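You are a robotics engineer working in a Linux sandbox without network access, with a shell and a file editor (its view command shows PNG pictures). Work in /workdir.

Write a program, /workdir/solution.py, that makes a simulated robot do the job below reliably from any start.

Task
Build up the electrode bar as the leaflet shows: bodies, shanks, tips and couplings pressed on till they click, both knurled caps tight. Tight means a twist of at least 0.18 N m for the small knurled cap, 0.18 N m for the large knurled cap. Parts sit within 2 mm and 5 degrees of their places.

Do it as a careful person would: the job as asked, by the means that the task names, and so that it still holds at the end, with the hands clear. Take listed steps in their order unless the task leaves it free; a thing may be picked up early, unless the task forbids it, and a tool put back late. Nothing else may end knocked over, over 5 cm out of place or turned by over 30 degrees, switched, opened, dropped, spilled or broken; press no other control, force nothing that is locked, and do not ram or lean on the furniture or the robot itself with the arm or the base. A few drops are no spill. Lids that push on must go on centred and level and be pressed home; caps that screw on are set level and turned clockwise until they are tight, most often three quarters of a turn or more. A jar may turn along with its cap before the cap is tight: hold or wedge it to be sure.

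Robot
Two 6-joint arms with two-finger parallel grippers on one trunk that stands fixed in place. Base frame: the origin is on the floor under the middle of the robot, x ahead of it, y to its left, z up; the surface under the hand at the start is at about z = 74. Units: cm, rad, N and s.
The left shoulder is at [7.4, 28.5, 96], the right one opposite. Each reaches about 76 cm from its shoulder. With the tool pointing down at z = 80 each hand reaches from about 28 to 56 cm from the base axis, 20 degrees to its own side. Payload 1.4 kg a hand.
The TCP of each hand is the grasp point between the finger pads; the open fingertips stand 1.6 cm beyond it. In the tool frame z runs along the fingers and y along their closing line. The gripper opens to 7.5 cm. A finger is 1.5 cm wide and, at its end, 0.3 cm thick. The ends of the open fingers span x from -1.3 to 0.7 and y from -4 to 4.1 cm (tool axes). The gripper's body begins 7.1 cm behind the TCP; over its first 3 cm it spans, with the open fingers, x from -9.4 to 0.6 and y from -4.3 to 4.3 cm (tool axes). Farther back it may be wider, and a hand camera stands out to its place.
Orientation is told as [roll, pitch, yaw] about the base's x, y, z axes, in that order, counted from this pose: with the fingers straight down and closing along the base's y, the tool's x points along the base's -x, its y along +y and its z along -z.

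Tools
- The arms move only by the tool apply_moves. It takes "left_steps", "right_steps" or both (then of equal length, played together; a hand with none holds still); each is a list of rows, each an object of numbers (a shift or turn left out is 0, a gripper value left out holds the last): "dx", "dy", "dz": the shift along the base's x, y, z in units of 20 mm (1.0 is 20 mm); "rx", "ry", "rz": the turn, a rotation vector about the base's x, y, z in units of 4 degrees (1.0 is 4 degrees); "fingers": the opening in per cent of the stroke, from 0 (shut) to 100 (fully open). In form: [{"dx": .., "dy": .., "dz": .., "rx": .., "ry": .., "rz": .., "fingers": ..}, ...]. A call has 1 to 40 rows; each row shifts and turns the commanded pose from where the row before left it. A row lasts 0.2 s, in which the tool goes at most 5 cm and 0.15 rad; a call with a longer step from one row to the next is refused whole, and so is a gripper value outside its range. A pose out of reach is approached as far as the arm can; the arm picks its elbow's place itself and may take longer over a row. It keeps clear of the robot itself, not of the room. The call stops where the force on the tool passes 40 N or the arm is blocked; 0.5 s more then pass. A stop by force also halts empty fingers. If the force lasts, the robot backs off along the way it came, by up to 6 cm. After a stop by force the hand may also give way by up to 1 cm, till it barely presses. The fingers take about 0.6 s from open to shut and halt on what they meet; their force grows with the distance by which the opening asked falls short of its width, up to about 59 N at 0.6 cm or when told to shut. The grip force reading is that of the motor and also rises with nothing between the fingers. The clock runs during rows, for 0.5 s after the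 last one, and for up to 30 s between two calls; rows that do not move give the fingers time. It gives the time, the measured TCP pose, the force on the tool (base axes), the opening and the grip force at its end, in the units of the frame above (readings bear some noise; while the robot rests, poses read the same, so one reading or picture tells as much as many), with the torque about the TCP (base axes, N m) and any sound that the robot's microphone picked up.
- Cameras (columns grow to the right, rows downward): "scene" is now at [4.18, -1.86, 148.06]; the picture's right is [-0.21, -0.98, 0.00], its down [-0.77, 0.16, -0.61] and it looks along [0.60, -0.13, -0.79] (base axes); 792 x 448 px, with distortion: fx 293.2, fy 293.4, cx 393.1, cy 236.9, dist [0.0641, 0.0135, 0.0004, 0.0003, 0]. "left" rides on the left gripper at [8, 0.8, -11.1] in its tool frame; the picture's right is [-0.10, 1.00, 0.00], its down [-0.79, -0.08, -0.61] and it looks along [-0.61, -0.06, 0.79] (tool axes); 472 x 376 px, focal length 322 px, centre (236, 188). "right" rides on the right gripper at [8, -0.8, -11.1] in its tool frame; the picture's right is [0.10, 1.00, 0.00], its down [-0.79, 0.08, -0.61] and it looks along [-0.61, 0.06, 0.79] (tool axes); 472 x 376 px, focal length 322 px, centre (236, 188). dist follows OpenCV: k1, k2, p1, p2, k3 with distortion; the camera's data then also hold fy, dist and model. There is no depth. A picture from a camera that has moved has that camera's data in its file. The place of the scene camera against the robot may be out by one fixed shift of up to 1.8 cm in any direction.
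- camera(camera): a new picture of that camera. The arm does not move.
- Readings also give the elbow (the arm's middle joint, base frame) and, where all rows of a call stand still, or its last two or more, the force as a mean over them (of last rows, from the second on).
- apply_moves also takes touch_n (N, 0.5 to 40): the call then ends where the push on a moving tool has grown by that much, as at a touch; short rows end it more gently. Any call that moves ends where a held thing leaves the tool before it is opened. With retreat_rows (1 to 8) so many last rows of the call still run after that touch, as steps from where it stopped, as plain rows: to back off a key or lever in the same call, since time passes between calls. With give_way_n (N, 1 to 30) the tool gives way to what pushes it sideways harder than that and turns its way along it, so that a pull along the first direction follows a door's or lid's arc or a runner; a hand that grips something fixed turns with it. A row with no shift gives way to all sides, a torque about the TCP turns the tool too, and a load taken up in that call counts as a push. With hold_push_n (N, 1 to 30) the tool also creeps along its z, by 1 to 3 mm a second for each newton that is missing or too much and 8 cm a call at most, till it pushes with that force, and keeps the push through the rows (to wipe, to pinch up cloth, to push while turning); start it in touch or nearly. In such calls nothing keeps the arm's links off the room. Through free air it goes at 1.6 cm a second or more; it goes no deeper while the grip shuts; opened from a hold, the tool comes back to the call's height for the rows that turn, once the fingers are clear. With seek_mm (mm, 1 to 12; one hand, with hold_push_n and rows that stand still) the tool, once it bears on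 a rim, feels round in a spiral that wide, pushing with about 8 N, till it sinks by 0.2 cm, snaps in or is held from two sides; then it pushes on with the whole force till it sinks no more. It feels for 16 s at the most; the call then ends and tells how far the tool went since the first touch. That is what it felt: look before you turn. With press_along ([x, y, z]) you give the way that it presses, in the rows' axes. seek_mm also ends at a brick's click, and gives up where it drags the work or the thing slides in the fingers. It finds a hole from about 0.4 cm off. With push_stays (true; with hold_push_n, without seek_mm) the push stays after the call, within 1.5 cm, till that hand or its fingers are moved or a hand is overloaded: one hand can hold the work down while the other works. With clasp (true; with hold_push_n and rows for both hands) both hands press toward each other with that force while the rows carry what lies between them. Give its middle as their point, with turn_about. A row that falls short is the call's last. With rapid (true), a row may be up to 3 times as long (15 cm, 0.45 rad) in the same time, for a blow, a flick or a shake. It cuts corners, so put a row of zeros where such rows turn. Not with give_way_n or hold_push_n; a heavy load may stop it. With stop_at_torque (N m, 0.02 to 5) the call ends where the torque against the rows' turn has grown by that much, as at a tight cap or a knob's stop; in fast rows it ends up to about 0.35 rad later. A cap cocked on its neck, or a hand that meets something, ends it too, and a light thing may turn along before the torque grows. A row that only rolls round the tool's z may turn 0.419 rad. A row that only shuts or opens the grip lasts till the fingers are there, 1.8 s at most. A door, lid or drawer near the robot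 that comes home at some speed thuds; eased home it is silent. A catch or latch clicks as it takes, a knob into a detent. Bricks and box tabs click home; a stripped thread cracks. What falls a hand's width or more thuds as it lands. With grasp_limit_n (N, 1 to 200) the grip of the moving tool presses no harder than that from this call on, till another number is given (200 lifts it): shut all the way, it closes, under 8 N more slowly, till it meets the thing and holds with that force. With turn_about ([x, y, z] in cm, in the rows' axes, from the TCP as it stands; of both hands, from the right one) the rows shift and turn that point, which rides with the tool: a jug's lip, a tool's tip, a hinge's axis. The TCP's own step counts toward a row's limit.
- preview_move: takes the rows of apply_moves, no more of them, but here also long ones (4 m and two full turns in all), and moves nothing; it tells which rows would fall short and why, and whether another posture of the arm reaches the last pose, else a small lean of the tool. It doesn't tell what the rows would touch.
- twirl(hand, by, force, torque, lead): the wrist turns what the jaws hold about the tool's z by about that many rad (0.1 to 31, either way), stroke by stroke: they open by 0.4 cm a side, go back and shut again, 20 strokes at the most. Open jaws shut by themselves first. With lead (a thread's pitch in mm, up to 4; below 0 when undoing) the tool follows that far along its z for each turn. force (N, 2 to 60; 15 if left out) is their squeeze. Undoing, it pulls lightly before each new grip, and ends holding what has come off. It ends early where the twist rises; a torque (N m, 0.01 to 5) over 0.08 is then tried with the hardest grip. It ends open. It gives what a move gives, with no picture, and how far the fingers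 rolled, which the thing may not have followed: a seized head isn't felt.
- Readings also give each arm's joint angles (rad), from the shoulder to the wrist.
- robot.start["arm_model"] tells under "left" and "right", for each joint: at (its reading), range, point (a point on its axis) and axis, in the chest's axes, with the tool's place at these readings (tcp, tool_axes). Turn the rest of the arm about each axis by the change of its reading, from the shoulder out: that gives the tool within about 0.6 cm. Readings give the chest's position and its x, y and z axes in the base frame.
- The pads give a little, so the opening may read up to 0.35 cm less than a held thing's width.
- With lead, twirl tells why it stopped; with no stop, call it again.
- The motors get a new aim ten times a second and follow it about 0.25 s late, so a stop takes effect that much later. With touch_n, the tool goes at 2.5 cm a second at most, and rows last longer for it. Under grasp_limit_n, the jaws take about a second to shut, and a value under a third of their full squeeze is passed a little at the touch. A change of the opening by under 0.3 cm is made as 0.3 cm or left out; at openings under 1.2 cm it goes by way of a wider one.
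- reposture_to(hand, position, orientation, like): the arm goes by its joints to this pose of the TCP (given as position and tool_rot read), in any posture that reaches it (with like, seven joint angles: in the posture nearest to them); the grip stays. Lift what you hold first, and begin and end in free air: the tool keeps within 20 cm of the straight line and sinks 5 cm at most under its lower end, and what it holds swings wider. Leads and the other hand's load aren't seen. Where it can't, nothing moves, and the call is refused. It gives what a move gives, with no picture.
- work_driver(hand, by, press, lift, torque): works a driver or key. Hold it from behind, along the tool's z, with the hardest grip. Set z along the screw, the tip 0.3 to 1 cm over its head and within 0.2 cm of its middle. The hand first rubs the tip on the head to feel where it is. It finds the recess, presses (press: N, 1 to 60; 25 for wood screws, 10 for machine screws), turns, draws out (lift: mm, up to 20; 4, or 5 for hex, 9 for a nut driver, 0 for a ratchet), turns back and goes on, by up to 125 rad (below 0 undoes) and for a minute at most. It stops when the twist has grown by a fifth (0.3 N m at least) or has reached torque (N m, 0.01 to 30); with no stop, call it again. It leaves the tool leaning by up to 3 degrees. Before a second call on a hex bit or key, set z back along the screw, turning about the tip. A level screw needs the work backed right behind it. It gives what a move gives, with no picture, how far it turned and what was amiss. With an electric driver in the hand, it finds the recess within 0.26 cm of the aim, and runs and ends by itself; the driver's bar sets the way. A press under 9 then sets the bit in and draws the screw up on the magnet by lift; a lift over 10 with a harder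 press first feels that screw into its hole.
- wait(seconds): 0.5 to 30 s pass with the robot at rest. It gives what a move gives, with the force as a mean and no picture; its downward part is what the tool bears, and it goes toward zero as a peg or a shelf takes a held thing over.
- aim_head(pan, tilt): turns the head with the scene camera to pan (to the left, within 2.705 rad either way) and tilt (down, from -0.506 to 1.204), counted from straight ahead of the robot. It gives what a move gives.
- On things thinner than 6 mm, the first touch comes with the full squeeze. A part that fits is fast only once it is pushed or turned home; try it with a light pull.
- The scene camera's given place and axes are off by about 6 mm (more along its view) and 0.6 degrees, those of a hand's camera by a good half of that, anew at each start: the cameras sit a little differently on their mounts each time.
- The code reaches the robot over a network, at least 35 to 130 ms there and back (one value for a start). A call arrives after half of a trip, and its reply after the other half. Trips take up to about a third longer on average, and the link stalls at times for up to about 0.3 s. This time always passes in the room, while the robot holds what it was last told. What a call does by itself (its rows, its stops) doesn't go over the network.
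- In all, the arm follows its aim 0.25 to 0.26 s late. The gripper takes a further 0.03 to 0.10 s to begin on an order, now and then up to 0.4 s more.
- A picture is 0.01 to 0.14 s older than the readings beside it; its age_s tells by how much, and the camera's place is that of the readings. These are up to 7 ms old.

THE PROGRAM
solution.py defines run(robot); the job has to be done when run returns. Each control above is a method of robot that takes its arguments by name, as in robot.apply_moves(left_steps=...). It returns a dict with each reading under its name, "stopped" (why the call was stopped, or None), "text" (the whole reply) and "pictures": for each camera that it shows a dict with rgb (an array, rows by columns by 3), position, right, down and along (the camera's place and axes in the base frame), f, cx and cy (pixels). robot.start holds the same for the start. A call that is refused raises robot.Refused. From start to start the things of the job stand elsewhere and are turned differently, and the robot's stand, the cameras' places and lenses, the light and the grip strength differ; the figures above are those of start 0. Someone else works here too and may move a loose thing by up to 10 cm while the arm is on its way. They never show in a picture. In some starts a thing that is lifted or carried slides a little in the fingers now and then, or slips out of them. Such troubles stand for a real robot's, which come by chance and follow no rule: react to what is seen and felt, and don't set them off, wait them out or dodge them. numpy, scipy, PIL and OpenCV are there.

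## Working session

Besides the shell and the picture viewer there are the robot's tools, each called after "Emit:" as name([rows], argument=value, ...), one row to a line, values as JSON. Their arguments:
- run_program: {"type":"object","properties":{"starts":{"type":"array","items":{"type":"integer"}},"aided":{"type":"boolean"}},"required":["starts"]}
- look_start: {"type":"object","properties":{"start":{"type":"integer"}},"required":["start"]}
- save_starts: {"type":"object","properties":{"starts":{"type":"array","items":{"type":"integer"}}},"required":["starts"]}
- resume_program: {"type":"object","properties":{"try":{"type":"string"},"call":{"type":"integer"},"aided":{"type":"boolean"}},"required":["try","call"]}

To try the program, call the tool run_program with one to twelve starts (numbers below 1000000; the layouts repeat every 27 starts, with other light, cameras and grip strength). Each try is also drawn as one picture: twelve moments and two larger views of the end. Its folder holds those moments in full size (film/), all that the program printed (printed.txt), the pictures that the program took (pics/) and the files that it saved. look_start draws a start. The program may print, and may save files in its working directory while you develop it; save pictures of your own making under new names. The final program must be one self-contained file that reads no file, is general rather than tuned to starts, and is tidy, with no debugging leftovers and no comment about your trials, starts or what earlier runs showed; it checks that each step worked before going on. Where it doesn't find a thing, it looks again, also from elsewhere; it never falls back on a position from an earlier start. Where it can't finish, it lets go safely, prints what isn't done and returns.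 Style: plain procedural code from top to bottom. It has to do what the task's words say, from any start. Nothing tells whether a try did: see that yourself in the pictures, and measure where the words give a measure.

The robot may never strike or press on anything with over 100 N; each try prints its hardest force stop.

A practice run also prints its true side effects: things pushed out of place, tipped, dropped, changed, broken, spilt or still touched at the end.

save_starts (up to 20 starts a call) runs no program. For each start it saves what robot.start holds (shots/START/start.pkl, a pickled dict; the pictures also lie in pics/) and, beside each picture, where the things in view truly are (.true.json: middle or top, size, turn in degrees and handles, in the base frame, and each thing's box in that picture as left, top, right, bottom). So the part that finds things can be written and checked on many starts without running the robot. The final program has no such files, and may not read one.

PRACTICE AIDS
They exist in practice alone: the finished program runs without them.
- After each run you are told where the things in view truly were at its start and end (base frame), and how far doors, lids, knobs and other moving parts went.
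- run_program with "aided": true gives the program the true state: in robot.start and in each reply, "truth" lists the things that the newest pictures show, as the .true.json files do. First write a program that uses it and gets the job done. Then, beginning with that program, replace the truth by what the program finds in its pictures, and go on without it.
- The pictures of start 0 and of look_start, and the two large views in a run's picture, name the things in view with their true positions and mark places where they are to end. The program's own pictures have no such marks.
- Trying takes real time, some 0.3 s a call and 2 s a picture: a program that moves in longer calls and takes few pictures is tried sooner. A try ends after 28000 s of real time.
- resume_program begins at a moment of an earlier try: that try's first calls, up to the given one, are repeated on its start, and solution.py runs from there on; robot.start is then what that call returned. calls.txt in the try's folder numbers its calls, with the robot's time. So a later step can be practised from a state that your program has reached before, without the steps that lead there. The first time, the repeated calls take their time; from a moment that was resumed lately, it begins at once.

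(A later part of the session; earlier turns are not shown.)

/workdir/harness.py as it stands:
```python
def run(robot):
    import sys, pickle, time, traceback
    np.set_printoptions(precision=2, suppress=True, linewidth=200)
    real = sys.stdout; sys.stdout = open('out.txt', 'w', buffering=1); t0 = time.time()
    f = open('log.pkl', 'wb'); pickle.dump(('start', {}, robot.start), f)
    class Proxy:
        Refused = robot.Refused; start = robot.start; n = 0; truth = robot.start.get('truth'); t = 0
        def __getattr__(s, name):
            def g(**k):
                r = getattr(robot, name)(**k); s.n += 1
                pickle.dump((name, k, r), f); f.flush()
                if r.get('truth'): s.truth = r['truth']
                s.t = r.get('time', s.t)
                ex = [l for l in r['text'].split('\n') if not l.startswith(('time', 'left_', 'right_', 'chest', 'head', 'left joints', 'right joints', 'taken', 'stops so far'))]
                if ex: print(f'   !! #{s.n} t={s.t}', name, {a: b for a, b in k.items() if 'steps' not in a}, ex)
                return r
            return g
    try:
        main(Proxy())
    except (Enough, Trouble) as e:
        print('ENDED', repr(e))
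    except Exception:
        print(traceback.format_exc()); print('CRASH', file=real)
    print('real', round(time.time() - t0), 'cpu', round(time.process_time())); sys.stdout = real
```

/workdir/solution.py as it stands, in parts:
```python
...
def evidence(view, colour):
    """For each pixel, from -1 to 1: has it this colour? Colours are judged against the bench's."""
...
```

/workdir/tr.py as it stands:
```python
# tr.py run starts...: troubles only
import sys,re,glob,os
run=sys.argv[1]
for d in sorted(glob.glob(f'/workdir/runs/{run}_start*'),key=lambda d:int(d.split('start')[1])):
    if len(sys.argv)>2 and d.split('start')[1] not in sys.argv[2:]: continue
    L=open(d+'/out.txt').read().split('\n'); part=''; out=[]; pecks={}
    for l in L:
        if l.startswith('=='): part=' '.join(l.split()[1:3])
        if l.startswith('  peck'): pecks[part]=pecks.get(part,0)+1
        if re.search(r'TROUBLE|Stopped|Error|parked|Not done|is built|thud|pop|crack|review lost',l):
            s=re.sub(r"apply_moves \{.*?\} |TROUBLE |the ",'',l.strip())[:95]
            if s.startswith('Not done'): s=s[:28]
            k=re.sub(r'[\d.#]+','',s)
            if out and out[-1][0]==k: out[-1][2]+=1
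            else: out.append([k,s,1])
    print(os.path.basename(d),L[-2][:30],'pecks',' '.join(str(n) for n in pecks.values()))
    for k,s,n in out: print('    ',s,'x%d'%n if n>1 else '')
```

```bash
cd /workdir; sed -n '200,531p' src/p7_act.py | grep -v "#D"
```

```text
    places, costs = free_places(thing)
    table = holds(holder_of(thing), places, [present_grasp(thing)], 2)
    costs = costs + table['cost'][:, 0].min(1)
    if np.isfinite(costs.min()):
        set_down(thing, hold_in(table, costs.argmin(), 0), places[costs.argmin()])
        thing['upset'] = True


def local_bar(view):
    """The bar's pose as a hand's picture shows it. Near this posture it cancels what the arm's model misses."""
    mask = arm_mask(view, 4)
    for thing in THINGS.values():
        if thing['state'] != 'lost' and thing['name'] != 'leaflet':
            mask |= grown(paint(np.zeros_like(mask), view, pieces_of(track(thing) if holder_of(thing) else thing)), 4)
    camera = sight_bar(view, mask)
    if camera is None:
        return WORLD['bar']
    calibrate()
    place_view(view)
    pos, rot = compose((view['pos'], view['rot']), *inverted(camera['pos'], camera['rot']))
    lengthwise = (pos - WORLD['bar'][0]) @ rot[:, 1]
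    trust = 1 / (1 + (camera['doubt'] / 0.4) ** 2 + (lengthwise / 0.4) ** 4)
    return pos - (1 - trust) * lengthwise * rot[:, 1], rot


CAP_PITCH, CAP_TURNS, TIGHT = 0.15, 2.4, 0.3
OFFSETS = np.stack(np.meshgrid(*[np.linspace(-0.8, 0.8, 41)] * 2, [0.0]), -1)[:, :, 0]


def bear_down(hand, station, force, farthest=np.inf):
    """Pushes straight down with about this force, at a pose in which the hand is stopped. The command may go so far past it."""
    path = straight(ARM[hand]['command'], command_for(hand, readings_for(hand, *station), -force), 0.7)
    path = path[:1] + [command for command in path[1:] if np.linalg.norm(command[0] - station[0]) < farthest]
    return play(hand, path + path[-1:] * 4)


def snug(thing):
    return thing['name'].endswith(('tip', 'coupling'))


def peck(thing, hold, seat, entry):
    """Lowers a held part from just over a rim, a snug one with a push. Gives where it lands, and how high over its seat."""
    hand = hold['hand']
    tool = tool_for(seat, thing['grasp'], hold['tool'])
    reach(hand, *raised(tool, entry + 0.55), 0.09, thing['grasp'][0], 0.3)
    must(move(hand, *raised(tool, max(entry - 1.0, -0.3)), step=0.2, pause=1))
    landing = track(thing)['pos']
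    for force in (6, 11) if snug(thing) else ():
        must(bear_down(hand, pose(hand), force, 8.5))
    return landing, track(thing)['pos'][2] - seat['pos'][2]


def draw_up(thing, seat, entry):
    """Lifts a held part straight off a rim, and looks whether it has shifted in the fingers."""
    hand = holder_of(thing)
    ARM[hand]['trim'] = np.zeros(6)
    must(move(hand, *raised(pose(hand), max(entry + 0.6 - (track(thing)['pos'] - seat['pos'])[2], 0.4)), step=0.4, pause=1))
    measure_held(thing, photograph(hand), 0.13)


def feel_for(thing, hold, seat, entry):
    """Tries a held part on a rim till it goes in, each time where the opening is now most likely. Gives the seat as found."""
    ahead = unit(np.cross(hold['tool'][1][:, 1], UP))
    limit = entry - 0.45
    if snug(thing):
        limit = peck(thing, hold, dict(seat, pos=seat['pos'] + 0.6 * np.cross(UP, ahead)), entry)[1] - 0.28
        draw_up(thing, seat, entry)
    belief = (1 + ((OFFSETS ** 2).sum(-1) - 0.4 * (OFFSETS @ ahead) ** 2) / 0.25 ** 2) ** -2.5
    for _ in range(30):
        likely = np.unravel_index(cv2.GaussianBlur(belief, (0, 0), 2.5).argmax(), belief.shape)
        aim = dict(seat, pos=seat['pos'] + OFFSETS[likely])
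        landing, height = peck(thing, hold, aim, entry)
        if height < limit or clicks_owed() < 0:
            return aim
        for miss, share in ((landing, 0.8), (aim['pos'], 0.4)):
            belief *= 1 - share * np.exp(-((seat['pos'] + OFFSETS - miss)[..., :2] ** 2).sum(-1) / 0.16 ** 2)
        draw_up(thing, seat, entry)
    thing['misfits'] += 1
    draw_up(thing, seat, seat['entries'][0] + 0.7)
    raise Trouble(f"the {thing['name']} doesn't go in")


def insert(thing, hold):
    """Lowers a held part into or onto its place. It is let go there unless it can be pressed home in this hold."""
    hand = hold['hand']
    _, _, entries, fastening = STEPS[thing['name']]
    travel(hand, *raised(hold['tool'], entries[0] + 1.3))
    reach(hand, *raised(hold['tool'], entries[0] + 1.3), 0.3)
    view = photograph(hand)
    seat = seat_of(thing['name'], local_bar(view))
    measure_held(thing, view)
    for entry in entries:
        seat = feel_for(thing, hold, seat, entry)
    if not snug(thing) and 'tube' not in thing['name']:
        must(move(hand, *raised(tool_for(seat, thing['grasp'], hold['tool']), -0.5), step=0.4, pause=1))
    thing.update(seat_of(thing['name']), state='set', closing=pose(hand)[1][:, 1])
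    if fastening != 'press' or lever(*pose(hand)) > 8:
        back_away(hand, hold['gap'])


def check(thing, in_doubt='set'):
    """Looks whether a part that was let go is right down in its place. If it stands higher, it is to be taken again."""
    hand, views, fits = WORLD['aim'][0], [], []
    map_bench()
    for _ in range(4):
        views.append(look(hand, np.vstack(pieces_of(thing))[::7] + 0.5 * UP, 17, views) if views else photograph(hand))
        found, fit = over_seat(thing, views[-1], local_bar(views[-1]))
        fits.append(fit)
        lifts = np.array([guess['lift'] for guess in found]) - 0.3 * snug(thing)
        lead = np.sum(fits, 0)[lifts < 0.4].max() - np.sum(fits, 0)[lifts > 0.8].max()
        if np.max(fits, 0)[lifts < 0.4].max() > 0.72 and lead > 0.08:
            return
    if np.max(fits) < 0.68:
        thing.update(state='lost', upset=True)
    elif lead < -0.3:
        thing.update(found[np.sum(fits, 0).argmax()], state='stuck')
    else:
        thing['state'] = in_doubt
    if thing['state'] != 'set':
        raise Trouble(f"the {thing['name']} isn't down in its place")


def retrieve(thing):
    """Looks for a lost part: first in its place, if it was last near that."""
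    seat = seat_of(thing['name'])
    if np.linalg.norm((thing['pos'] - seat['pos'])[:2]) < 2:
        thing.update(seat, state='set')
        with suppress(Trouble):
            check(thing, 'lost')
    if thing['state'] == 'lost':
        find_again(thing)


def clicks_owed():
    return sum(THINGS[name]['state'] == 'mounted' and step[3] == 'press' for name, step in STEPS.items()) - WORLD['clicks']


def push_home(thing):
    """Pushes a part straight down, harder and harder, till no click is missing. After a mishap a click may be another part's."""
    if not holder_of(thing):
        take(thing, pressing_hold(thing))
    hand = holder_of(thing)
    station = pose(hand)
    for force in (10, 15, 19, 23, 27, 30, 33, 36):
        if clicks_owed() < 0 and (force > 23 or not (thing['presses'] or WORLD['popped'])):
            break
        reply = bear_down(hand, station, force)
        if reply['stopped'] or np.linalg.norm(ARM[hand]['force']) > 35:
            break
    ARM[hand]['q'] = readings_for(hand, *station)
    back_away(hand, 2 * grip_drum(thing)[2] + 1.2, 2.0)


def press(thing):
    """Presses a part on till it clicks, and others again if one has popped loose. At a second failure it is taken off."""
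    if holder_of(thing) or clicks_owed() >= 0 or WORLD['popped']:
        push_home(thing)
    tops = {step[0]: THINGS[name] for name, step in STEPS.items() if THINGS[name]['state'] == 'mounted' and step[3]}
    tops.pop(STEPS[thing['name']][0], None)
    for top in sorted(tops.values(), key=lambda top: np.linalg.norm(top['pos'] - thing['pos'])):
        if WORLD['popped'] and clicks_owed() >= 0 and thing['presses']:
            push_home(top)
    if clicks_owed() >= 0:
        thing['presses'] += 1
        if thing['presses'] % 2 == 0:
            thing['state'] = 'stuck'
        raise Trouble(f"the {thing['name']} didn't click")
    WORLD.update(popped=False, clicks=WORLD['clicks'] + clicks_owed() + 1)


def advance(thing):
    """Does the next thing that a part needs."""
    if thing['state'] == 'lost':
        retrieve(thing)
    elif thing['state'] == 'set':
        for step in {'press': [press], 'screw': [check, screw], None: [check]}[STEPS[thing['name']][3]]:
            step(thing)
        thing['state'] = 'mounted'
    elif thing['state'] == 'loose' and not thing['examined']:
        examine(thing)
    else:
        leg = plan(thing, seat_of(thing['name']), holder_of(thing))
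        if np.isinf(leg['cost']):
            thing.update(examined=False, misfits=2 * (thing['state'] == 'held'))
            raise Trouble(f"there is no way to bring the {thing['name']} to its place")
        if 'shift' in leg['pick']:
            slide(thing, leg['pick'])
        elif thing['state'] != 'held':
            pick(thing, leg['pick'])
        elif leg['place'] is None:
            insert(thing, leg['drop'])
        else:
            set_down(thing, leg['drop'], leg['place'])


def recover(thing):
    """After a step that failed: finds out whether a held part is still there, and gets the hand clear.

    A part that twice didn't go in, or that can't go on in its hold, is put down, to be looked at and taken anew.
    """
    hand = holder_of(thing)
    if hand and slipped_out(thing):
        track(thing).update(state='lost', upset=True)
        ARM[hand].update(held=None, weight=0.0)
    elif hand and thing['state'] == 'held':
        move(hand, *raised(pose(hand), 1.5), step=0.8, pause=2)
        measure_held(thing, photograph(hand))
        if thing['misfits'] > 1:
            thing['misfits'] = 0
            put_aside(thing)
    for hand, arm in ARM.items():
        if arm['held'] and THINGS[arm['held']]['state'] != 'held':
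            back_away(hand, arm['gap'] + 1.2)
    if thing['state'] == 'set' and STEPS[thing['name']][3] == 'press':
        check(thing)


def mount(thing):
    """Sees a part through to its place. What goes wrong is tried again in another way, but not for ever."""
    step, troubles = advance, []
    for _ in range(70):
        try:
            step(thing)
            step = advance
        except Trouble as trouble:
            WORLD['failed'].append(WORLD['aim'])
            step, troubles = recover, troubles + [trouble]
        if thing['state'] == 'mounted':
            return
        if len(troubles) > 8:
            raise troubles[-1]
    raise Trouble(f"the {thing['name']} doesn't get to its place")


def screw(thing):
    """Turns a cap clockwise, stroke by stroke. Where the twist rises, it goes on by small steps till the cap is tight.

    A cap that binds too soon sits cocked. It is undone, to be set on anew.
    """
    hold, stroke = turning_hold(thing)
    take(thing, hold)
    hand, arm = hold['hand'], ARM[hold['hand']]
    pos, rot = pose(hand)
    axis = pos + rot @ arm['bearing']
    angles = np.arange(0, stroke, 0.05)
    twist = 0.0
    for _ in range(int(5 * 2 * np.pi / stroke)):
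        arc = [(axis + spin @ (pos - axis), spin @ rot) for spin in about(2, -angles)]
        arm['weight'] = -4.0
        commands = [command_for(hand, readings_for(hand, *station)) for station in arc]
        play(hand, commands[:1])
        if play(hand, commands[::2] + commands[-1:], stop_at_torque=TIGHT)['stopped']:
            done = int(-turn_vector(pose(hand)[1] @ rot.T)[2] / 0.05)
            for command in commands[done + 1:done + 11]:
                twist = max(twist, play(hand, [command] * 3)[hand + '_moment'][2])
                if twist > 1.4 * TIGHT:
                    break
        turned = -turn_vector(pose(hand)[1] @ rot.T)[2]
        thing['turned'] += turned
        if twist > 1.15 * TIGHT:
            break
        loosen(hand, hold['gap'])
        follow(hand, arc[int(turned / 0.05)::-3])
        pos = pos - CAP_PITCH * turned / (2 * np.pi) * UP
        reach(hand, pos, rot, 0.15)
        must(stay(hand, 1, 0.0))
    if twist > TIGHT and thing['turned'] < CAP_TURNS * 2 * np.pi:
        for _ in range(int(thing['turned'] / stroke) + 2):
            loosen(hand, hold['gap'])
            must(follow(hand, arc[::2], pause=1))
            must(stay(hand, 1, 0.0))
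            must(follow(hand, arc[::-2]))
            arc = [raised(station, CAP_PITCH * stroke / (2 * np.pi)) for station in arc]
        thing.update(state='stuck', turned=0.0)
    back_away(hand, hold['gap'])
    if twist < TIGHT or thing['state'] == 'stuck':
        raise Trouble(f"the {thing['name']} doesn't get tight")


# ---------------------------------------------------------------------------------------------- the job

def clear_away(hand):
    """Puts what a hand still holds on the bench, and takes the hand out of the way."""
    thing = THINGS.get(ARM[hand]['held'])
    map_bench()
    if thing and thing['state'] == 'held' and not slipped_out(thing):
        put_aside(thing)
        if holder_of(thing):
            move(hand, *raised(pose(hand), TABLE - skin_of(track(thing))[:, 2].min()), step=0.4, touch_n=5)
    if ARM[hand]['held']:
        back_away(hand, ARM[hand]['gap'] + 1.2)
    park(hand)


def run(robot):
    wake(robot)
    try:
        survey()
        for name in STEPS:
            mount(THINGS[name])
    except (Trouble, robot.Refused) as trouble:
        print('Stopped:', trouble)
    for hand in ARM if 'heights' in WORLD else ():
        try:
            clear_away(hand)
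        except (Trouble, robot.Refused) as trouble:
            print(f"The {hand} hand isn't parked:", trouble)
    undone = [name for name in STEPS if THINGS[name]['state'] != 'mounted']
    print('Not done: ' + ', '.join(undone) if undone else 'The electrode bar is built.')
```

```bash
cd /workdir; sed -i "s/'cpu', round(time.process_time())); sys.stdout = real/'cpu', round(time.process_time()), 'MB', __import__('resource').getrusage(0).ru_maxrss \/\/ 1000); sys.stdout = real/" harness.py; cat build.sh; ./build.sh dev_x1.py; python3 -c "import ast;ast.parse(open('/workdir/solution.py').read())"
```

```text
#!/bin/bash
# build.sh [devfiles]: with devfiles, the dev harness is appended; without, the lines marked #D are left out
cd /workdir
if [ -n "$1" ]; then cat src/p*.py | sed 's/^def run(robot)/def main(robot)/' > solution.py; cat "$@" harness.py >> solution.py; else cat src/p*.py | grep -v '  #D$' > solution.py; fi
python3 -c "import ast;ast.parse(open('solution.py').read())" && wc -l solution.py; python3 -m pyflakes solution.py 2>/dev/null | head
2547 solution.py
```

Emit:
run_program(starts=[23,77,104,131,158,107,101,106,116,103,102,105], aided=true)

```text
start 23: the program ran to its end; ended at 2703 s after 1682 calls; force stops 0; side effects: none; picture: runs/053_start23/film.png
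truly, at the start (base frame, cm): long water tube middle [44.2, 37.0, 78.5], turned -89.0 degrees; short water tube middle [50.2, 37.1, 77.5], turned -89.0 degrees; small insulating bush middle [32.4, 30.4, 75.4], turned -87.0 degrees; large insulating bush middle [38.9, -11.6, 75.4], turned -53.0 degrees; large ceramic pin middle [47.8, -9.1, 74.9], turned 1.0 degrees; long copper shank middle [60.6, 19.5, 75.1], turned 63.0 degrees; domed welding tip middle [43.7, 46.7, 75.1], turned 149.0 degrees; domed welding tip middle [37.9, 25.5, 75.1], turned 99.0 degrees; small electrode body middle [35.9, 3.5, 75.3], turned -71.0 degrees; small knurled cap middle [33.5, -12.6, 75.4], turned -168.0 degrees; large electrode body middle [54.0, -6.1, 75.9], turned -69.0 degrees; large knurled cap middle [43.2, -17.8, 75.4], turned 93.0 degrees; blue water coupling middle [46.2, 26.9, 75.0], turned -24.0 degrees; red water coupling middle [55.6, 17.2, 75.0], turned 149.0 degrees; black shank holder middle [50.2, 34.3, 75.4], turned -89.0 degrees; white stem holder middle [53.4, -16.2, 75.3], turned -83.0 degrees
truly, at the end (base frame, cm): large ceramic pin middle [48.0, 5.8, 82.5], turned -109.0 degrees; long copper shank middle [48.0, 18.2, 80.4], turned 95.0 degrees; domed welding tip middle [48.0, -0.2, 82.3], turned 65.0 degrees; short copper shank middle [48.0, -0.2, 79.4], turned -28.0 degrees; domed welding tip middle [48.0, 18.2, 84.3], turned 178.0 degrees; small electrode body middle [48.0, 12.2, 78.8], turned 91.0 degrees; small knurled cap middle [48.0, 12.2, 81.7], turned 15.0 degrees; large electrode body middle [48.0, 5.8, 78.8], turned -128.0 degrees; large knurled cap middle [48.0, 5.8, 81.7], turned 23.0 degrees; blue water coupling middle [48.0, 22.8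, 79.2], turned 89.0 degrees; red water coupling middle [48.0, -4.8, 79.2], turned -147.0 degrees; black shank holder middle [50.2, 34.3, 75.4], turned -89.0 degrees

start 77: the program ran to its end; ended at 1987 s after 1112 calls; force stops 1, the hardest at 40 N; side effects: none; picture: runs/053_start77/film.png
truly, at the start (base frame, cm): long water tube middle [44.2, 37.0, 78.5], turned -89.0 degrees; short water tube middle [50.2, 37.1, 77.5], turned -89.0 degrees; small insulating bush middle [32.4, 30.4, 75.4], turned -87.0 degrees; small ceramic pin middle [66.2, -31.0, 76.1], turned -146.0 degrees; large insulating bush middle [38.9, -11.6, 75.4], turned -53.0 degrees; large ceramic pin middle [47.8, -9.1, 74.9], turned 1.0 degrees; long copper shank middle [60.6, 19.5, 75.1], turned 63.0 degrees; domed welding tip middle [43.7, 46.7, 75.1], turned 149.0 degrees; domed welding tip middle [37.9, 25.4, 75.1], turned 99.0 degrees; small electrode body middle [35.9, 3.5, 75.3], turned -71.0 degrees; small knurled cap middle [33.5, -12.6, 75.4], turned -168.0 degrees; large electrode body middle [54.0, -6.2, 75.9], turned -69.0 degrees; large knurled cap middle [43.2, -17.9, 75.4], turned 92.0 degrees; blue water coupling middle [46.2, 26.9, 75.0], turned -25.0 degrees; red water coupling middle [55.6, 17.2, 75.0], turned 149.0 degrees; white stem holder middle [53.4, -16.3, 75.3], turned -83.0 degrees
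truly, at the end (base frame, cm): large ceramic pin middle [48.0, 5.8, 82.5], turned -9.0 degrees; long copper shank middle [48.0, 18.2, 80.4], turned 96.0 degrees; domed welding tip middle [48.0, -0.2, 82.4], turned -130.0 degrees; short copper shank middle [48.0, -0.2, 79.4], turned -65.0 degrees; domed welding tip middle [48.0, 18.2, 84.4], turned -171.0 degrees; small electrode body middle [48.0, 12.2, 78.8], turned 90.0 degrees; small knurled cap middle [48.0, 12.2, 81.7], turned -4.0 degrees; large electrode body middle [48.0, 5.8, 78.8], turned -127.0 degrees; large knurled cap middle [48.0, 5.8, 81.7], turned 142.0 degrees; blue water coupling middle [48.0, 22.8, 79.2], turned 136.0 degrees; red water coupling middle [48.0, -4.8, 79.2], turned -139.0 degrees; black shank holder middle [50.2, 34.3, 75.4], turned -89.0 degrees

start 104: the program ran to its end; ended at 2781 s after 1244 calls; force stops 0; side effects: none; picture: runs/053_start104/film.png
truly, at the start (base frame, cm): long water tube middle [44.2, 37.0, 78.5], turned -89.0 degrees; short water tube middle [50.2, 37.1, 77.5], turned -89.0 degrees; small insulating bush middle [32.4, 30.4, 75.4], turned -87.0 degrees; large insulating bush middle [38.9, -11.6, 75.4], turned -53.0 degrees; large ceramic pin middle [47.8, -9.1, 74.9], turned 1.0 degrees; long copper shank middle [60.6, 19.5, 75.1], turned 63.0 degrees; domed welding tip middle [43.7, 46.7, 75.1], turned 149.0 degrees; short copper shank middle [63.4, 44.8, 75.1], turned -72.0 degrees; domed welding tip middle [37.9, 25.5, 75.1], turned 99.0 degrees; small electrode body middle [35.9, 3.5, 75.3], turned -71.0 degrees; small knurled cap middle [33.5, -12.6, 75.4], turned -168.0 degrees; large electrode body middle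 [54.0, -6.1, 75.9], turned -69.0 degrees; large knurled cap middle [43.2, -17.8, 75.4], turned 93.0 degrees; blue water coupling middle [46.2, 26.9, 75.0], turned -24.0 degrees; red water coupling middle [55.6, 17.2, 75.0], turned 149.0 degrees; white stem holder middle [53.4, -16.2, 75.3], turned -83.0 degrees
truly, at the end (base frame, cm): long water tube middle [44.2, 37.0, 78.5], turned -89.0 degrees; short water tube middle [50.2, 37.1, 77.5], turned -89.0 degrees; small insulating bush middle [48.0, 12.2, 80.6], turned -86.0 degrees; small ceramic pin middle [48.0, 12.2, 82.5], turned -87.0 degrees; large insulating bush middle [48.0, 5.8, 80.6], turned 168.0 degrees; large ceramic pin middle [48.7, 5.8, 83.7], turned -99.0 degrees; long copper shank middle [60.6, 19.5, 75.1], turned 63.0 degrees; domed welding tip middle [43.7, 46.7, 75.1], turned 149.0 degrees; short copper shank middle [63.4, 44.8, 75.1], turned -72.0 degrees; domed welding tip middle [37.9, 25.5, 75.1], turned 99.0 degrees; small electrode body middle [48.0, 12.2, 78.8], turned 90.0 degrees; small knurled cap middle [33.5, -12.6, 75.4], turned -168.0 degrees; large electrode body middle [48.0, 5.8, 78.8], turned -127.0 degrees; large knurled cap middle [43.2, -17.8, 75.4], turned 93.0 degrees; blue water coupling middle [46.2, 26.9, 75.0], turned -24.0 degrees; red water coupling middle [55.6, 17.2, 75.0], turned 149.0 degrees

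start 131: the program ran to its end; ended at 1968 s after 1155 calls; force stops 0; side effects: none; picture: runs/053_start131/film.png
truly, at the start (base frame, cm): long water tube middle [44.2, 37.0, 78.5], turned -89.0 degrees; short water tube middle [50.2, 37.1, 77.5], turned -89.0 degrees; small insulating bush middle [32.4, 30.4, 75.4], turned -87.0 degrees; large insulating bush middle [38.9, -11.6, 75.4], turned -53.0 degrees; large ceramic pin middle [47.8, -9.1, 74.9], turned 1.0 degrees; long copper shank middle [60.6, 19.5, 75.1], turned 63.0 degrees; domed welding tip middle [43.7, 46.7, 75.1], turned 149.0 degrees; short copper shank middle [63.4, 44.8, 75.1], turned -72.0 degrees; domed welding tip middle [37.9, 25.4, 75.1], turned 99.0 degrees; small electrode body middle [35.9, 3.5, 75.3], turned -71.0 degrees; small knurled cap middle [33.5, -12.6, 75.4], turned -168.0 degrees; large electrode body middle [54.0, -6.2, 75.9], turned -69.0 degrees; large knurled cap middle [43.2, -17.9, 75.4], turned 92.0 degrees; blue water coupling middle [46.2, 26.9, 75.0], turned -25.0 degrees; red water coupling middle [55.6, 17.2, 75.0], turned 149.0 degrees; black shank holder middle [50.2, 34.3, 75.4], turned -89.0 degrees
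truly, at the end (base frame, cm): large ceramic pin middle [48.0, 5.8, 82.5], turned -78.0 degrees; long copper shank middle [48.0, 18.2, 80.4], turned 76.0 degrees; domed welding tip middle [48.0, -0.2, 82.4], turned 8.0 degrees; short copper shank middle [48.0, -0.2, 79.4], turned -13.0 degrees; domed welding tip middle [48.0, 18.2, 84.4], turned 177.0 degrees; small electrode body middle [48.0, 12.2, 78.8], turned 88.0 degrees; small knurled cap middle [48.0, 12.2, 81.7], turned 0.0 degrees; large electrode body middle [48.0, 5.8, 78.8], turned -128.0 degrees; large knurled cap middle [48.0, 5.8, 81.7], turned 51.0 degrees; blue water coupling middle [48.0, 22.8, 79.2], turned 69.0 degrees; red water coupling middle [48.0, -4.8, 79.2], turned -114.0 degrees; black shank holder middle [50.2, 34.3, 75.4], turned -89.0 degrees

start 158: the program ran to its end; ended at 1882 s after 1126 calls; force stops 0; side effects: none; picture: runs/053_start158/film.png
truly, at the start (base frame, cm): long water tube middle [44.2, 37.0, 78.5], turned -89.0 degrees; short water tube middle [50.2, 37.1, 77.5], turned -89.0 degrees; small insulating bush middle [32.4, 30.4, 75.4], turned -87.0 degrees; large insulating bush middle [38.9, -11.6, 75.4], turned -53.0 degrees; large ceramic pin middle [47.8, -9.1, 74.9], turned 1.0 degrees; long copper shank middle [60.6, 19.5, 75.1], turned 63.0 degrees; domed welding tip middle [43.7, 46.7, 75.1], turned 149.0 degrees; short copper shank middle [63.4, 44.8, 75.1], turned -72.0 degrees; domed welding tip middle [37.9, 25.4, 75.1], turned 99.0 degrees; small electrode body middle [35.9, 3.5, 75.3], turned -71.0 degrees; small knurled cap middle [33.5, -12.6, 75.4], turned -168.0 degrees; large electrode body middle [54.0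, -6.2, 75.9], turned -69.0 degrees; large knurled cap middle [43.2, -17.9, 75.4], turned 92.0 degrees; blue water coupling middle [46.2, 26.9, 75.0], turned -25.0 degrees; red water coupling middle [55.6, 17.2, 75.0], turned 149.0 degrees; black shank holder middle [50.2, 34.3, 75.4], turned -89.0 degrees
truly, at the end (base frame, cm): large ceramic pin middle [48.0, 5.8, 82.5], turned -66.0 degrees; long copper shank middle [48.0, 18.2, 80.4], turned 135.0 degrees; domed welding tip middle [48.0, -0.2, 82.3], turned -33.0 degrees; short copper shank middle [48.0, -0.2, 79.4], turned -42.0 degrees; domed welding tip middle [48.0, 18.2, 84.4], turned 137.0 degrees; small electrode body middle [48.0, 12.2, 78.8], turned 90.0 degrees; small knurled cap middle [48.0, 12.2, 81.7], turned 33.0 degrees; large electrode body middle [48.0, 5.8, 78.8], turned -144.0 degrees; large knurled cap middle [48.0, 5.8, 81.7], turned 29.0 degrees; blue water coupling middle [48.0, 22.7, 79.2], turned 69.0 degrees; red water coupling middle [48.0, -4.8, 79.2], turned 174.0 degrees; black shank holder middle [50.2, 34.3, 75.4], turned -89.0 degrees

start 107: the program ran to its end; ended at 1924 s after 1137 calls; force stops 0; side effects: none; picture: runs/053_start107/film.png
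truly, at the start (base frame, cm): long water tube middle [53.5, 19.8, 78.5], turned -94.0 degrees; short water tube middle [59.5, 19.4, 77.5], turned -94.0 degrees; small insulating bush middle [44.5, 0.3, 75.4], turned -27.0 degrees; small ceramic pin middle [41.8, -18.8, 76.1], turned -84.0 degrees; large insulating bush middle [44.0, -41.7, 75.4], turned 53.0 degrees; large ceramic pin middle [47.6, -30.4, 76.1], turned 77.0 degrees; long copper shank middle [44.7, 14.3, 75.1], turned 42.0 degrees; domed welding tip middle [43.5, -7.2, 75.1], turned 93.0 degrees; short copper shank middle [60.0, 27.4, 75.1], turned 122.0 degrees; domed welding tip middle [46.1, 20.2, 75.1], turned 108.0 degrees; small electrode body middle [64.0, -5.8, 75.3], turned -101.0 degrees; small knurled cap middle [49.7, -37.7, 75.4], turned -2.0 degrees; large electrode body middle [36.0, -32.5, 75.7], turned 84.0 degrees; large knurled cap middle [57.9, -51.7, 75.4], turned -78.0 degrees; blue water coupling middle [64.3, 6.6, 75.0], turned 98.0 degrees; red water coupling middle [72.2, 17.0, 75.0], turned -28.0 degrees
truly, at the end (base frame, cm): large ceramic pin middle [53.0, -14.2, 82.5], turned -166.0 degrees; long copper shank middle [53.0, -1.8, 80.4], turned -26.0 degrees; domed welding tip middle [53.0, -1.8, 84.4], turned -164.0 degrees; short copper shank middle [53.0, -20.2, 79.4], turned -71.0 degrees; domed welding tip middle [53.0, -20.2, 82.3], turned 56.0 degrees; small electrode body middle [53.0, -7.8, 78.8], turned -168.0 degrees; small knurled cap middle [53.0, -7.8, 81.7], turned -168.0 degrees; large electrode body middle [53.0, -14.2, 78.8], turned -179.0 degrees; large knurled cap middle [53.0, -14.2, 81.7], turned -77.0 degrees; blue water coupling middle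 [53.0, 2.8, 79.2], turned -129.0 degrees; red water coupling middle [53.0, -24.8, 79.2], turned -140.0 degrees

start 101: the program ran to its end; ended at 1565 s after 940 calls; force stops 0; side effects: none; picture: runs/053_start101/film.png
truly, at the start (base frame, cm): long water tube middle [47.2, 29.8, 78.5], turned -94.0 degrees; short water tube middle [53.2, 29.3, 77.5], turned -94.0 degrees; small insulating bush middle [34.4, -35.2, 75.4], turned -166.0 degrees; small ceramic pin middle [44.7, -32.9, 76.1], turned 125.0 degrees; large insulating bush middle [58.0, -24.5, 75.4], turned -176.0 degrees; large ceramic pin middle [38.3, -31.8, 76.1], turned 126.0 degrees; long copper shank middle [35.4, 1.4, 75.1], turned -13.0 degrees; domed welding tip middle [40.8, -16.3, 75.1], turned -177.0 degrees; short copper shank middle [38.6, 16.7, 75.1], turned 41.0 degrees; domed welding tip middle [61.9, -4.3, 75.1], turned -126.0 degrees; small electrode body middle [64.9, -39.6, 75.3], turned -31.0 degrees; small knurled cap middle [35.0, -6.9, 75.4], turned -121.0 degrees; large electrode body middle [39.2, -22.5, 75.7], turned -27.0 degrees; large knurled cap middle [50.3, -43.6, 75.4], turned -64.0 degrees; blue water coupling middle [33.2, 13.7, 75.0], turned 50.0 degrees; red water coupling middle [45.7, 13.9, 75.0], turned 107.0 degrees
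truly, at the end (base frame, cm): long copper shank middle [48.0, 3.2, 80.4], turned 177.0 degrees; domed welding tip middle [48.0, -15.2, 82.4], turned -175.0 degrees; short copper shank middle [48.0, -15.2, 79.4], turned -110.0 degrees; domed welding tip middle [48.0, 3.2, 84.3], turned 176.0 degrees; small electrode body middle [48.0, -2.8, 78.8], turned 148.0 degrees; small knurled cap middle [48.0, -2.8, 81.7], turned -152.0 degrees; large electrode body middle [48.0, -9.2, 78.8], turned -159.0 degrees; large knurled cap middle [48.0, -9.2, 81.7], turned 112.0 degrees; blue water coupling middle [48.0, 7.8, 79.2], turned 81.0 degrees; red water coupling middle [48.0, -19.8, 79.2], turned -30.0 degrees; white stem holder middle [54.0, -34.0, 75.3], turned -90.0 degrees

start 106: the program ran to its end; ended at 1688 s after 1019 calls; force stops 0; side effects: none; picture: runs/053_start106/film.png
truly, at the start (base frame, cm): long water tube middle [45.0, 29.8, 78.5], turned -90.0 degrees; short water tube middle [51.0, 29.8, 77.5], turned -90.0 degrees; small insulating bush middle [37.5, 0.6, 75.4], turned -143.0 degrees; small ceramic pin middle [51.0, -42.4, 76.1], turned 162.0 degrees; large insulating bush middle [38.7, 9.0, 75.4], turned 1.0 degrees; long copper shank middle [58.8, 11.0, 75.1], turned -29.0 degrees; domed welding tip middle [35.2, -6.8, 75.1], turned 48.0 degrees; short copper shank middle [55.6, 33.8, 75.1], turned -177.0 degrees; domed welding tip middle [60.1, -6.8, 75.1], turned 15.0 degrees; small electrode body middle [59.4, -17.7, 75.3], turned -33.0 degrees; small knurled cap middle [61.4, -12.3, 75.4], turned 78.0 degrees; large electrode body middle [41.9, -20.2, 75.7], turned -83.0 degrees; large knurled cap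 middle [42.4, -29.9, 75.4], turned -177.0 degrees; blue water coupling middle [63.7, 37.0, 75.0], turned -19.0 degrees; red water coupling middle [57.7, 16.3, 75.0], turned -62.0 degrees; white stem holder middle [54.0, -29.0, 75.3], turned -90.0 degrees
truly, at the end (base frame, cm): large ceramic pin middle [48.0, -4.2, 82.5], turned -101.0 degrees; long copper shank middle [48.0, 8.2, 80.4], turned 115.0 degrees; domed welding tip middle [48.0, -10.2, 82.3], turned 74.0 degrees; short copper shank middle [48.0, -10.2, 79.4], turned -25.0 degrees; domed welding tip middle [48.0, 8.2, 84.3], turned 4.0 degrees; small electrode body middle [48.0, 2.2, 78.8], turned 172.0 degrees; small knurled cap middle [48.0, 2.2, 81.7], turned 123.0 degrees; large electrode body middle [48.0, -4.2, 78.8], turned -139.0 degrees; large knurled cap middle [48.0, -4.2, 81.7], turned -107.0 degrees; blue water coupling middle [48.0, 12.8, 79.2], turned 79.0 degrees; red water coupling middle [48.0, -14.8, 79.2], turned -124.0 degrees; black shank holder middle [51.0, 27.0, 75.4], turned -90.0 degrees

start 116: the program ran to its end; ended at 1834 s after 1081 calls; force stops 1, the hardest at 40 N; side effects: none; picture: runs/053_start116/film.png
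truly, at the start (base frame, cm): long water tube middle [52.0, 28.9, 78.5], turned -104.0 degrees; small insulating bush middle [41.5, -32.4, 75.4], turned 26.0 degrees; small ceramic pin middle [49.0, -9.8, 76.9], turned -66.0 degrees; large insulating bush middle [55.8, -25.2, 75.4], turned 24.0 degrees; large ceramic pin middle [66.0, -17.5, 76.1], turned -155.0 degrees; long copper shank middle [46.4, 9.4, 75.1], turned -79.0 degrees; domed welding tip middle [74.8, 24.0, 75.1], turned -99.0 degrees; short copper shank middle [34.6, 1.6, 75.1], turned -103.0 degrees; domed welding tip middle [41.6, -16.1, 75.1], turned 174.0 degrees; small electrode body middle [49.5, -31.5, 75.3], turned -78.0 degrees; small knurled cap middle [36.5, -15.5, 75.4], turned -171.0 degrees; large electrode body middle [35.3, -29.6, 75.7], turned -83.0 degrees; large knurled cap middle [56.9, -44.0, 75.4], turned 8.0 degrees; blue water coupling middle [42.1, 28.3, 75.0], turned 134.0 degrees; red water coupling middle [65.5, -8.6, 75.0], turned -130.0 degrees; black shank holder middle [57.1, 24.7, 75.4], turned -104.0 degrees
truly, at the end (base frame, cm): small ceramic pin middle [53.0, -2.9, 82.5], turned -70.0 degrees; large ceramic pin middle [53.0, -9.2, 82.5], turned -55.0 degrees; long copper shank middle [53.0, 3.2, 80.4], turned 137.0 degrees; domed welding tip middle [53.0, 3.2, 84.3], turned -40.0 degrees; short copper shank middle [53.0, -15.2, 79.4], turned 165.0 degrees; domed welding tip middle [53.0, -15.2, 82.4], turned -159.0 degrees; small electrode body middle [53.0, -2.8, 78.8], turned 113.0 degrees; small knurled cap middle [53.0, -2.8, 81.7], turned -161.0 degrees; large electrode body middle [53.0, -9.2, 78.8], turned 157.0 degrees; large knurled cap middle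 [53.0, -9.2, 81.7], turned -118.0 degrees; blue water coupling middle [53.0, 7.8, 79.2], turned 124.0 degrees; red water coupling middle [53.0, -19.8, 79.2], turned -139.0 degrees

start 103: the program ran to its end; ended at 1760 s after 1062 calls; force stops 0; side effects: none; picture: runs/053_start103/film.png
truly, at the start (base frame, cm): long water tube middle [43.3, 54.5, 78.5], turned -86.0 degrees; short water tube middle [49.3, 55.0, 77.5], turned -86.0 degrees; small insulating bush middle [61.2, 32.0, 75.4], turned 142.0 degrees; small ceramic pin middle [57.3, -15.8, 76.1], turned -79.0 degrees; large insulating bush middle [59.4, 5.4, 75.4], turned 16.0 degrees; large ceramic pin middle [41.9, 13.0, 76.1], turned 45.0 degrees; long copper shank middle [46.0, 21.1, 75.1], turned -74.0 degrees; domed welding tip middle [40.3, 37.4, 75.1], turned 0.0 degrees; short copper shank middle [61.0, 14.9, 75.1], turned -75.0 degrees; domed welding tip middle [46.4, 7.3, 75.1], turned 3.0 degrees; small electrode body middle [46.8, 28.8, 75.6], turned -141.0 degrees; small knurled cap middle [40.9, -6.4, 75.4], turned -127.0 degrees; large electrode body middle [38.1, 18.5, 75.7], turned 133.0 degrees; large knurled cap middle [48.9, -1.6, 75.4], turned -160.0 degrees; red water coupling middle [66.6, 23.8, 75.0], turned 169.0 degrees; black shank holder middle [49.5, 52.2, 75.4], turned -86.0 degrees
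truly, at the end (base frame, cm): large ceramic pin middle [53.0, 20.7, 82.5], turned 73.0 degrees; long copper shank middle [53.0, 33.2, 80.4], turned 114.0 degrees; domed welding tip middle [53.0, 33.2, 84.3], turned -178.0 degrees; short copper shank middle [53.0, 14.8, 79.4], turned -156.0 degrees; domed welding tip middle [53.0, 14.8, 82.3], turned 0.0 degrees; small electrode body middle [53.0, 27.2, 78.8], turned 114.0 degrees; small knurled cap middle [53.0, 27.2, 81.7], turned -124.0 degrees; large electrode body middle [53.0, 20.8, 78.8], turned -167.0 degrees; large knurled cap middle [53.0, 20.8, 81.7], turned -154.0 degrees; blue water coupling middle [53.0, 37.7, 79.2], turned -37.0 degrees; red water coupling middle [53.0, 10.2, 79.2], turned -165.0 degrees; black shank holder middle [49.5, 52.2, 75.4], turned -86.0 degrees

start 102: the program ran to its end; ended at 1800 s after 1083 calls; force stops 0; side effects: none; picture: runs/053_start102/film.png
truly, at the start (base frame, cm): long water tube middle [50.0, 24.8, 78.5], turned -90.0 degrees; short water tube middle [56.0, 24.8, 77.5], turned -90.0 degrees; small insulating bush middle [44.6, -13.7, 75.4], turned -98.0 degrees; small ceramic pin middle [63.8, -24.6, 76.1], turned -93.0 degrees; large insulating bush middle [64.5, 13.7, 75.4], turned 118.0 degrees; large ceramic pin middle [55.8, -46.6, 76.1], turned -63.0 degrees; long copper shank middle [66.7, 32.1, 75.1], turned -117.0 degrees; domed welding tip middle [40.3, 6.4, 75.1], turned 128.0 degrees; short copper shank middle [40.4, -5.1, 75.1], turned -155.0 degrees; domed welding tip middle [37.1, 2.0, 75.1], turned 75.0 degrees; small electrode body middle [65.4, -9.8, 75.3], turned 116.0 degrees; small knurled cap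 middle [39.7, -37.1, 75.4], turned -77.0 degrees; large electrode body middle [45.1, -6.2, 75.7], turned -172.0 degrees; large knurled cap middle [39.9, -13.5, 75.4], turned -74.0 degrees; blue water coupling middle [48.6, 30.7, 75.0], turned -23.0 degrees; red water coupling middle [64.7, 6.6, 75.0], turned 129.0 degrees
truly, at the end (base frame, cm): large ceramic pin middle [53.0, -9.2, 82.5], turned -23.0 degrees; long copper shank middle [53.0, 3.2, 80.4], turned 65.0 degrees; domed welding tip middle [53.0, -15.2, 82.3], turned 90.0 degrees; short copper shank middle [53.0, -15.2, 79.4], turned 33.0 degrees; domed welding tip middle [53.0, 3.2, 84.3], turned -154.0 degrees; small electrode body middle [53.0, -2.8, 78.8], turned -98.0 degrees; small knurled cap middle [53.0, -2.8, 81.7], turned 171.0 degrees; large electrode body middle [53.0, -9.2, 78.8], turned 11.0 degrees; large knurled cap middle [53.0, -9.2, 81.7], turned -130.0 degrees; blue water coupling middle [53.0, 7.8, 79.3], turned 80.0 degrees; red water coupling middle [53.0, -19.8, 79.2], turned -113.0 degrees

start 105: the program ran to its end; ended at 1891 s after 1144 calls; force stops 0; side effects: none; picture: runs/053_start105/film.png
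truly, at the start (base frame, cm): long water tube middle [53.1, 31.8, 78.5], turned -91.0 degrees; short water tube middle [59.1, 31.8, 77.5], turned -91.0 degrees; small insulating bush middle [61.3, 0.2, 75.4], turned -35.0 degrees; small ceramic pin middle [63.2, -9.2, 76.1], turned -144.0 degrees; large insulating bush middle [60.3, -5.2, 75.4], turned 141.0 degrees; large ceramic pin middle [38.5, -26.9, 76.1], turned -17.0 degrees; long copper shank middle [49.8, 40.1, 75.1], turned 154.0 degrees; domed welding tip middle [48.5, -21.4, 75.1], turned -3.0 degrees; short copper shank middle [45.5, 27.9, 75.1], turned -98.0 degrees; domed welding tip middle [67.9, -3.0, 75.1], turned 137.0 degrees; small electrode body middle [41.7, -19.5, 75.3], turned -136.0 degrees; small knurled cap middle [63.8, 5.1, 75.4], turned -151.0 degrees; large electrode body middle [46.4, -14.3, 75.7], turned -156.0 degrees; large knurled cap middle [47.2, -32.9, 75.4], turned -160.0 degrees; red water coupling middle [35.3, 26.8, 75.0], turned 146.0 degrees; black shank holder middle [59.0, 29.0, 75.4], turned -91.0 degrees
truly, at the end (base frame, cm): large ceramic pin middle [53.0, 0.8, 82.5], turned -97.0 degrees; long copper shank middle [53.0, 13.2, 80.4], turned 91.0 degrees; domed welding tip middle [53.0, -5.2, 82.3], turned 104.0 degrees; short copper shank middle [53.0, -5.2, 79.4], turned -180.0 degrees; domed welding tip middle [53.0, 13.2, 84.4], turned 121.0 degrees; small electrode body middle [53.0, 7.2, 78.8], turned 110.0 degrees; small knurled cap middle [53.0, 7.2, 81.7], turned -160.0 degrees; large electrode body middle [53.0, 0.8, 78.8], turned -127.0 degrees; large knurled cap middle [53.0, 0.8, 81.7], turned -161.0 degrees; blue water coupling middle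 [53.0, 17.8, 79.2], turned 78.0 degrees; red water coupling middle [53.0, -9.8, 79.2], turned -146.0 degrees
```

```bash
cd /workdir; python3 tr.py 053; for s in 23 77 104 131 158 107 101; do tail -1 runs/053_start$s/out.txt; done; awk '/== large pin/,/== small cap/' runs/053_start104/out.txt | grep -v "peck\|held" | cut -c1-150 | head -70
```

```text
053_start23 real 1999 cpu 146 MB 1166 pecks 4 1 1 1 1 1 2 2 2 2 3 8 2 2 64 7
     blue coupling doesn't go in 1193 x2
     The electrode bar is built. 
053_start77 real 1495 cpu 144 MB 1086 pecks 2 2 1 2 1 1 2 2 2 2 3 9 2 2 2 2
     stopped in row 14 (left hand): held thing left tool; commanded pose is now measured one 959 
     blue coupling has slipped out 961 
     The electrode bar is built. 
053_start101 real 1129 cpu 53 MB 399 pecks 3 1 1 1 1 1 2 2 2 4 2 6 2 2 6 2
     The electrode bar is built. 
053_start102 real 1306 cpu 59 MB 544 pecks 2 2 3 1 1 2 2 2 2 7 9 3 2 2 3 2
     large cap isn't between fingers 472 
     review lost large cap T[3.33 5.30 0.02 t0/0] #476 
     !! #890 t=1479.2 ['heard: pop', 'stopped in row 6 (left hand): arm was blocked; commanded pose  
     first tip didn't click 894 
     The electrode bar is built. 
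053_start103 real 1287 cpu 77 MB 471 pecks 1 1 1 2 1 3 2 2 2 2 4 3 3 2 2 2
     The electrode bar is built. 
053_start104 real 2571 cpu 1142 MB 873 pecks 2 6 1 8 1 21
     large pin isn't down in its place 539 
     large pin is nowhere to be seen 727 x6
     review lost large pin T[26.82 -35.18 -8.80 t79/23] #1088 
     large pin is nowhere to be seen 1187 x2
     Stopped: large pin is nowhere to be seen 
     Not done: large pin, small c 
053_start105 real 1364 cpu 78 MB 1124 pecks 4 2 1 1 1 1 2 2 3 3 3 5 2 2 2 9
     !! #850 t=1396.4 ['heard: pop'] 
     red coupling didn't click 1127 
     The electrode bar is built. 
053_start106 real 1227 cpu 75 MB 419 pecks 1 1 4 2 1 1 2 2 2 3 3 2 2 2 3 2
     small pin isn't between fingers 265 
     fingers didn't close on small pin 279 
     there is no way to bring short shank to its place 764 
     !! #851 t=1420.0 ['heard: pop'] 
     The electrode bar is built. 
053_start107 real 1375 cpu 74 MB 553 pecks 14 1 4 2 1 1 2 2 3 2 3 3 3 2 2 2
     long shank isn't between fingers 718 
     !! #1020 t=1725.1 ['heard: pop'] 
     blue coupling didn't click 1026 
     The electrode bar is built. 
053_start116 real 1402 cpu 95 MB 708 pecks 3 1 1 3 1 2 2 2 3 4 3 6 2 2 6 2
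     review lost small body T[5.44 -7.10 -0.03 t90/90] #85 
     stopped in row 13 (right hand): held thing left tool; commanded pose is now measured one 188 
     review lost second tip T[2.06 -1.05 0.04 t0/0] #198 
     The electrode bar is built. 
053_start131 real 1494 cpu 142 MB 1108 pecks 3 2 1 6 4 1 2 2 2 2 2 2 2 5 4 2
     stopped in row 5 (left hand): held thing left tool; commanded pose is now measured one 960 
     The electrode bar is built. 
053_start158 real 1455 cpu 128 MB 904 pecks 2 2 1 4 4 1 2 2 2 2 3 7 2 3 2 4
     stopped in row 5 (right hand): held thing left tool; commanded pose is now measured one 134 
     The electrode bar is built. 
real 1999 cpu 146 MB 1166
real 1495 cpu 144 MB 1086
real 2571 cpu 1142 MB 873
real 1494 cpu 142 MB 1108
real 1455 cpu 128 MB 904
real 1375 cpu 74 MB 553
real 1129 cpu 53 MB 399
== large pin t 629.0
  bred rate_grips left cost 2.0 reach 1.02 room 0.38 depth 0.58 width 1.7 (-82.4 10.3 26.7) (2.26 -0.08 0.65)
  bred rate_grips right cost 1.1 reach 2.51 room 0.18 depth 0.50 width 1.7 (106.1 33.5 -5.90) (2.75 -0.27 0.50)
  plan 10.3 r snan l2.8 c1.1 yaw110 -> l s0 l4.0 c2.3 yaw-139 
  take 0.33 0.38 (-0.04 -0.02 -0.01) T[0.39 0.49 0.22 t79/79] #379
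  #383 shut 1.67 err (0.16 0.03 0.20) 0.4deg gap 0.86
  plan 7.0 r sinf l0.0 c0.6 yaw107 -> r sinf l0.0 c0.6 yaw120 (39.0 -9.00 74.9)
  #390 down err (-0.21 -0.16 0.22) 0.4deg gap 0.86
  examine (39.6 -9.27 74.9) fit 0.51 seen 1.00 lead 0.14 T[0.37 -0.17 0.11 t79/104] #397
  plan 1.0 r s40 l3.2 c0.6 yaw127 -> r s40 l3.2 c0.5 yaw1 
  take 0.81 0.80 (-0.41 0.22 -0.02) T[-0.04 0.05 0.08 t79/104] #401
  #406 shut 0.98 err (0.05 0.16 0.03) 0.4deg gap 0.86
  plan 0.5 r sinf l0.0 c0.4 yaw127 -> r sinf l0.0 c0.5 yaw1 
  seat (-0.02 0.00 -0.02) (0.03 0.06)
  in (0.70 0.35 0.95) F (2.30 1.20 5.40)
  left T[-0.63 0.30 -1.25 t0/23]
  over (0.43 0.58 0.52 0.51 0.52 0.59 0.56 0.43) 1.00 (-0.04 -0.01 -0.07) T[-0.63 0.30 -1.25 t0/23] #529
  over (0.46 0.43 0.42 0.33 0.41 0.36 0.35 0.26) 1.00 (-0.03 0.01 -0.01) T[-0.63 0.30 -1.25 t0/23] #533
  over (0.27 0.31 0.23 0.23 0.21 0.16 0.14 0.16) 1.00 (0.01 -0.02 -0.02) T[-0.63 0.30 -1.25 t0/23] #536
  over (0.51 0.41 0.37 0.30 0.30 0.36 0.27 0.29) 1.00 (-0.00 0.01 -0.01) T[-0.63 0.30 -1.25 t0/23] #539
  TROUBLE the large pin isn't down in its place 539
  over (0.50 0.41 0.37 0.27 0.20 0.30 0.32 0.38) 1.00 (-0.00 0.01 -0.01) T[-0.63 0.30 -1.25 t0/23] #540
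  over (0.42 0.40 0.31 0.29 0.33 0.37 0.35 0.30) 1.00 (-0.03 -0.00 -0.01) T[-0.63 0.30 -1.25 t0/23] #543
  over (0.48 0.31 0.26 0.31 0.32 0.38 0.29 0.12) 1.00 (-0.02 0.03 0.03) T[-0.63 0.30 -1.25 t0/23] #546
  over (0.55 0.55 0.53 0.62 0.66 0.73 0.23 0.40) 1.00 (0.00 0.01 0.00) T[-0.63 0.30 -1.25 t0/23] #549
  examine (74.6 -33.4 74.9) fit 0.00 seen 1.00 lead 0.00 T[25.91 -39.23 -8.79 t79/23] #564
  examine (43.6 26.2 75.7) fit 0.17 seen 0.94 lead 0.02 T[-5.10 20.36 -7.97 t79/23] #600
  examine (50.7 -6.76 74.8) fit 0.46 seen 0.78 lead 0.01 T[2.02 -12.56 -8.92 t101/23] #660
  examine (54.3 17.0 74.9) fit 0.16 seen 0.51 lead 0.09 T[5.59 11.20 -8.78 t79/23] #673
  TROUBLE the large pin is nowhere to be seen 727
  TROUBLE the large pin is nowhere to be seen 788
  TROUBLE the large pin is nowhere to be seen 840
  TROUBLE the large pin is nowhere to be seen 895
  TROUBLE the large pin is nowhere to be seen 953
  examine (43.8 28.7 74.7) fit 0.33 seen 0.38 lead 0.07 T[-4.86 22.89 -8.96 t77/23] #1003
  examine (43.8 28.7 75.6) fit 0.30 seen 0.48 lead 0.02 T[-4.86 22.89 -8.10 t77/23] #1006
  examine (45.1 -4.58 74.8) fit 0.23 seen 0.75 lead 0.11 T[-3.65 -10.38 -8.92 t79/23] #1016
  TROUBLE the large pin is nowhere to be seen 1070
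  examine (44.0 19.4 75.8) fit 0.22 seen 1.00 lead 0.01 T[-4.67 13.62 -7.93 t101/23] #1084
  review lost large pin T[26.82 -35.18 -8.80 t79/23] #1088
  examine (75.5 -29.4 74.9) fit 0.00 seen 1.00 lead 0.00 T[26.82 -35.18 -8.80 t79/23] #1088
  examine (26.9 44.1 74.9) fit 0.00 seen 1.00 lead 0.00 T[-21.85 38.29 -8.79 t101/23] #1124
  examine (49.0 26.2 75.7) fit 0.44 seen 1.00 lead 0.00 T[0.35 20.42 -7.99 t101/23] #1133
  TROUBLE the large pin is nowhere to be seen 1187
  TROUBLE the large pin is nowhere to be seen 1242
Stopped: the large pin is nowhere to be seen
Not done: large pin, small cap, large cap, long tube, short tube, long shank, short shank, first tip, second tip, blue coupling, red coupling
== end t 2780.4 clicks 2
  end small body T[-0.00 0.30 -0.06 t0/0]
  end large body T[0.07 0.30 -0.06 t0/0]
  end small bush T[-0.00 0.30 -0.04 t0/0]
  end large bush T[0.07 0.30 -0.04 t0/0]
  end small pin T[-0.00 0.30 -0.05 t0/0]
  end large pin T[-0.63 0.30 -1.25 t0/23]
  end small cap T[14.50 25.10 6.66 t0/0]
  end large cap T[4.87 23.90 6.66 t0/0]
  end long tube T[3.74 -18.50 0.66 t0/0]
  end short tube T[-2.07 -37.00 0.66 t0/0]
  end long shank T[-12.66 -1.00 5.24 t0/90]
  end short shank T[-15.27 -44.70 4.24 t0/90]
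  end first tip T[10.04 -7.00 9.20 t0/0]
  end second tip T[10.23 -25.40 7.20 t0/0]
  end blue coupling T[1.69 -3.80 4.18 t0/90]
  end red coupling T[-7.42 -21.70 4.18 t0/90]
real 2571 cpu 1142 MB 873
```

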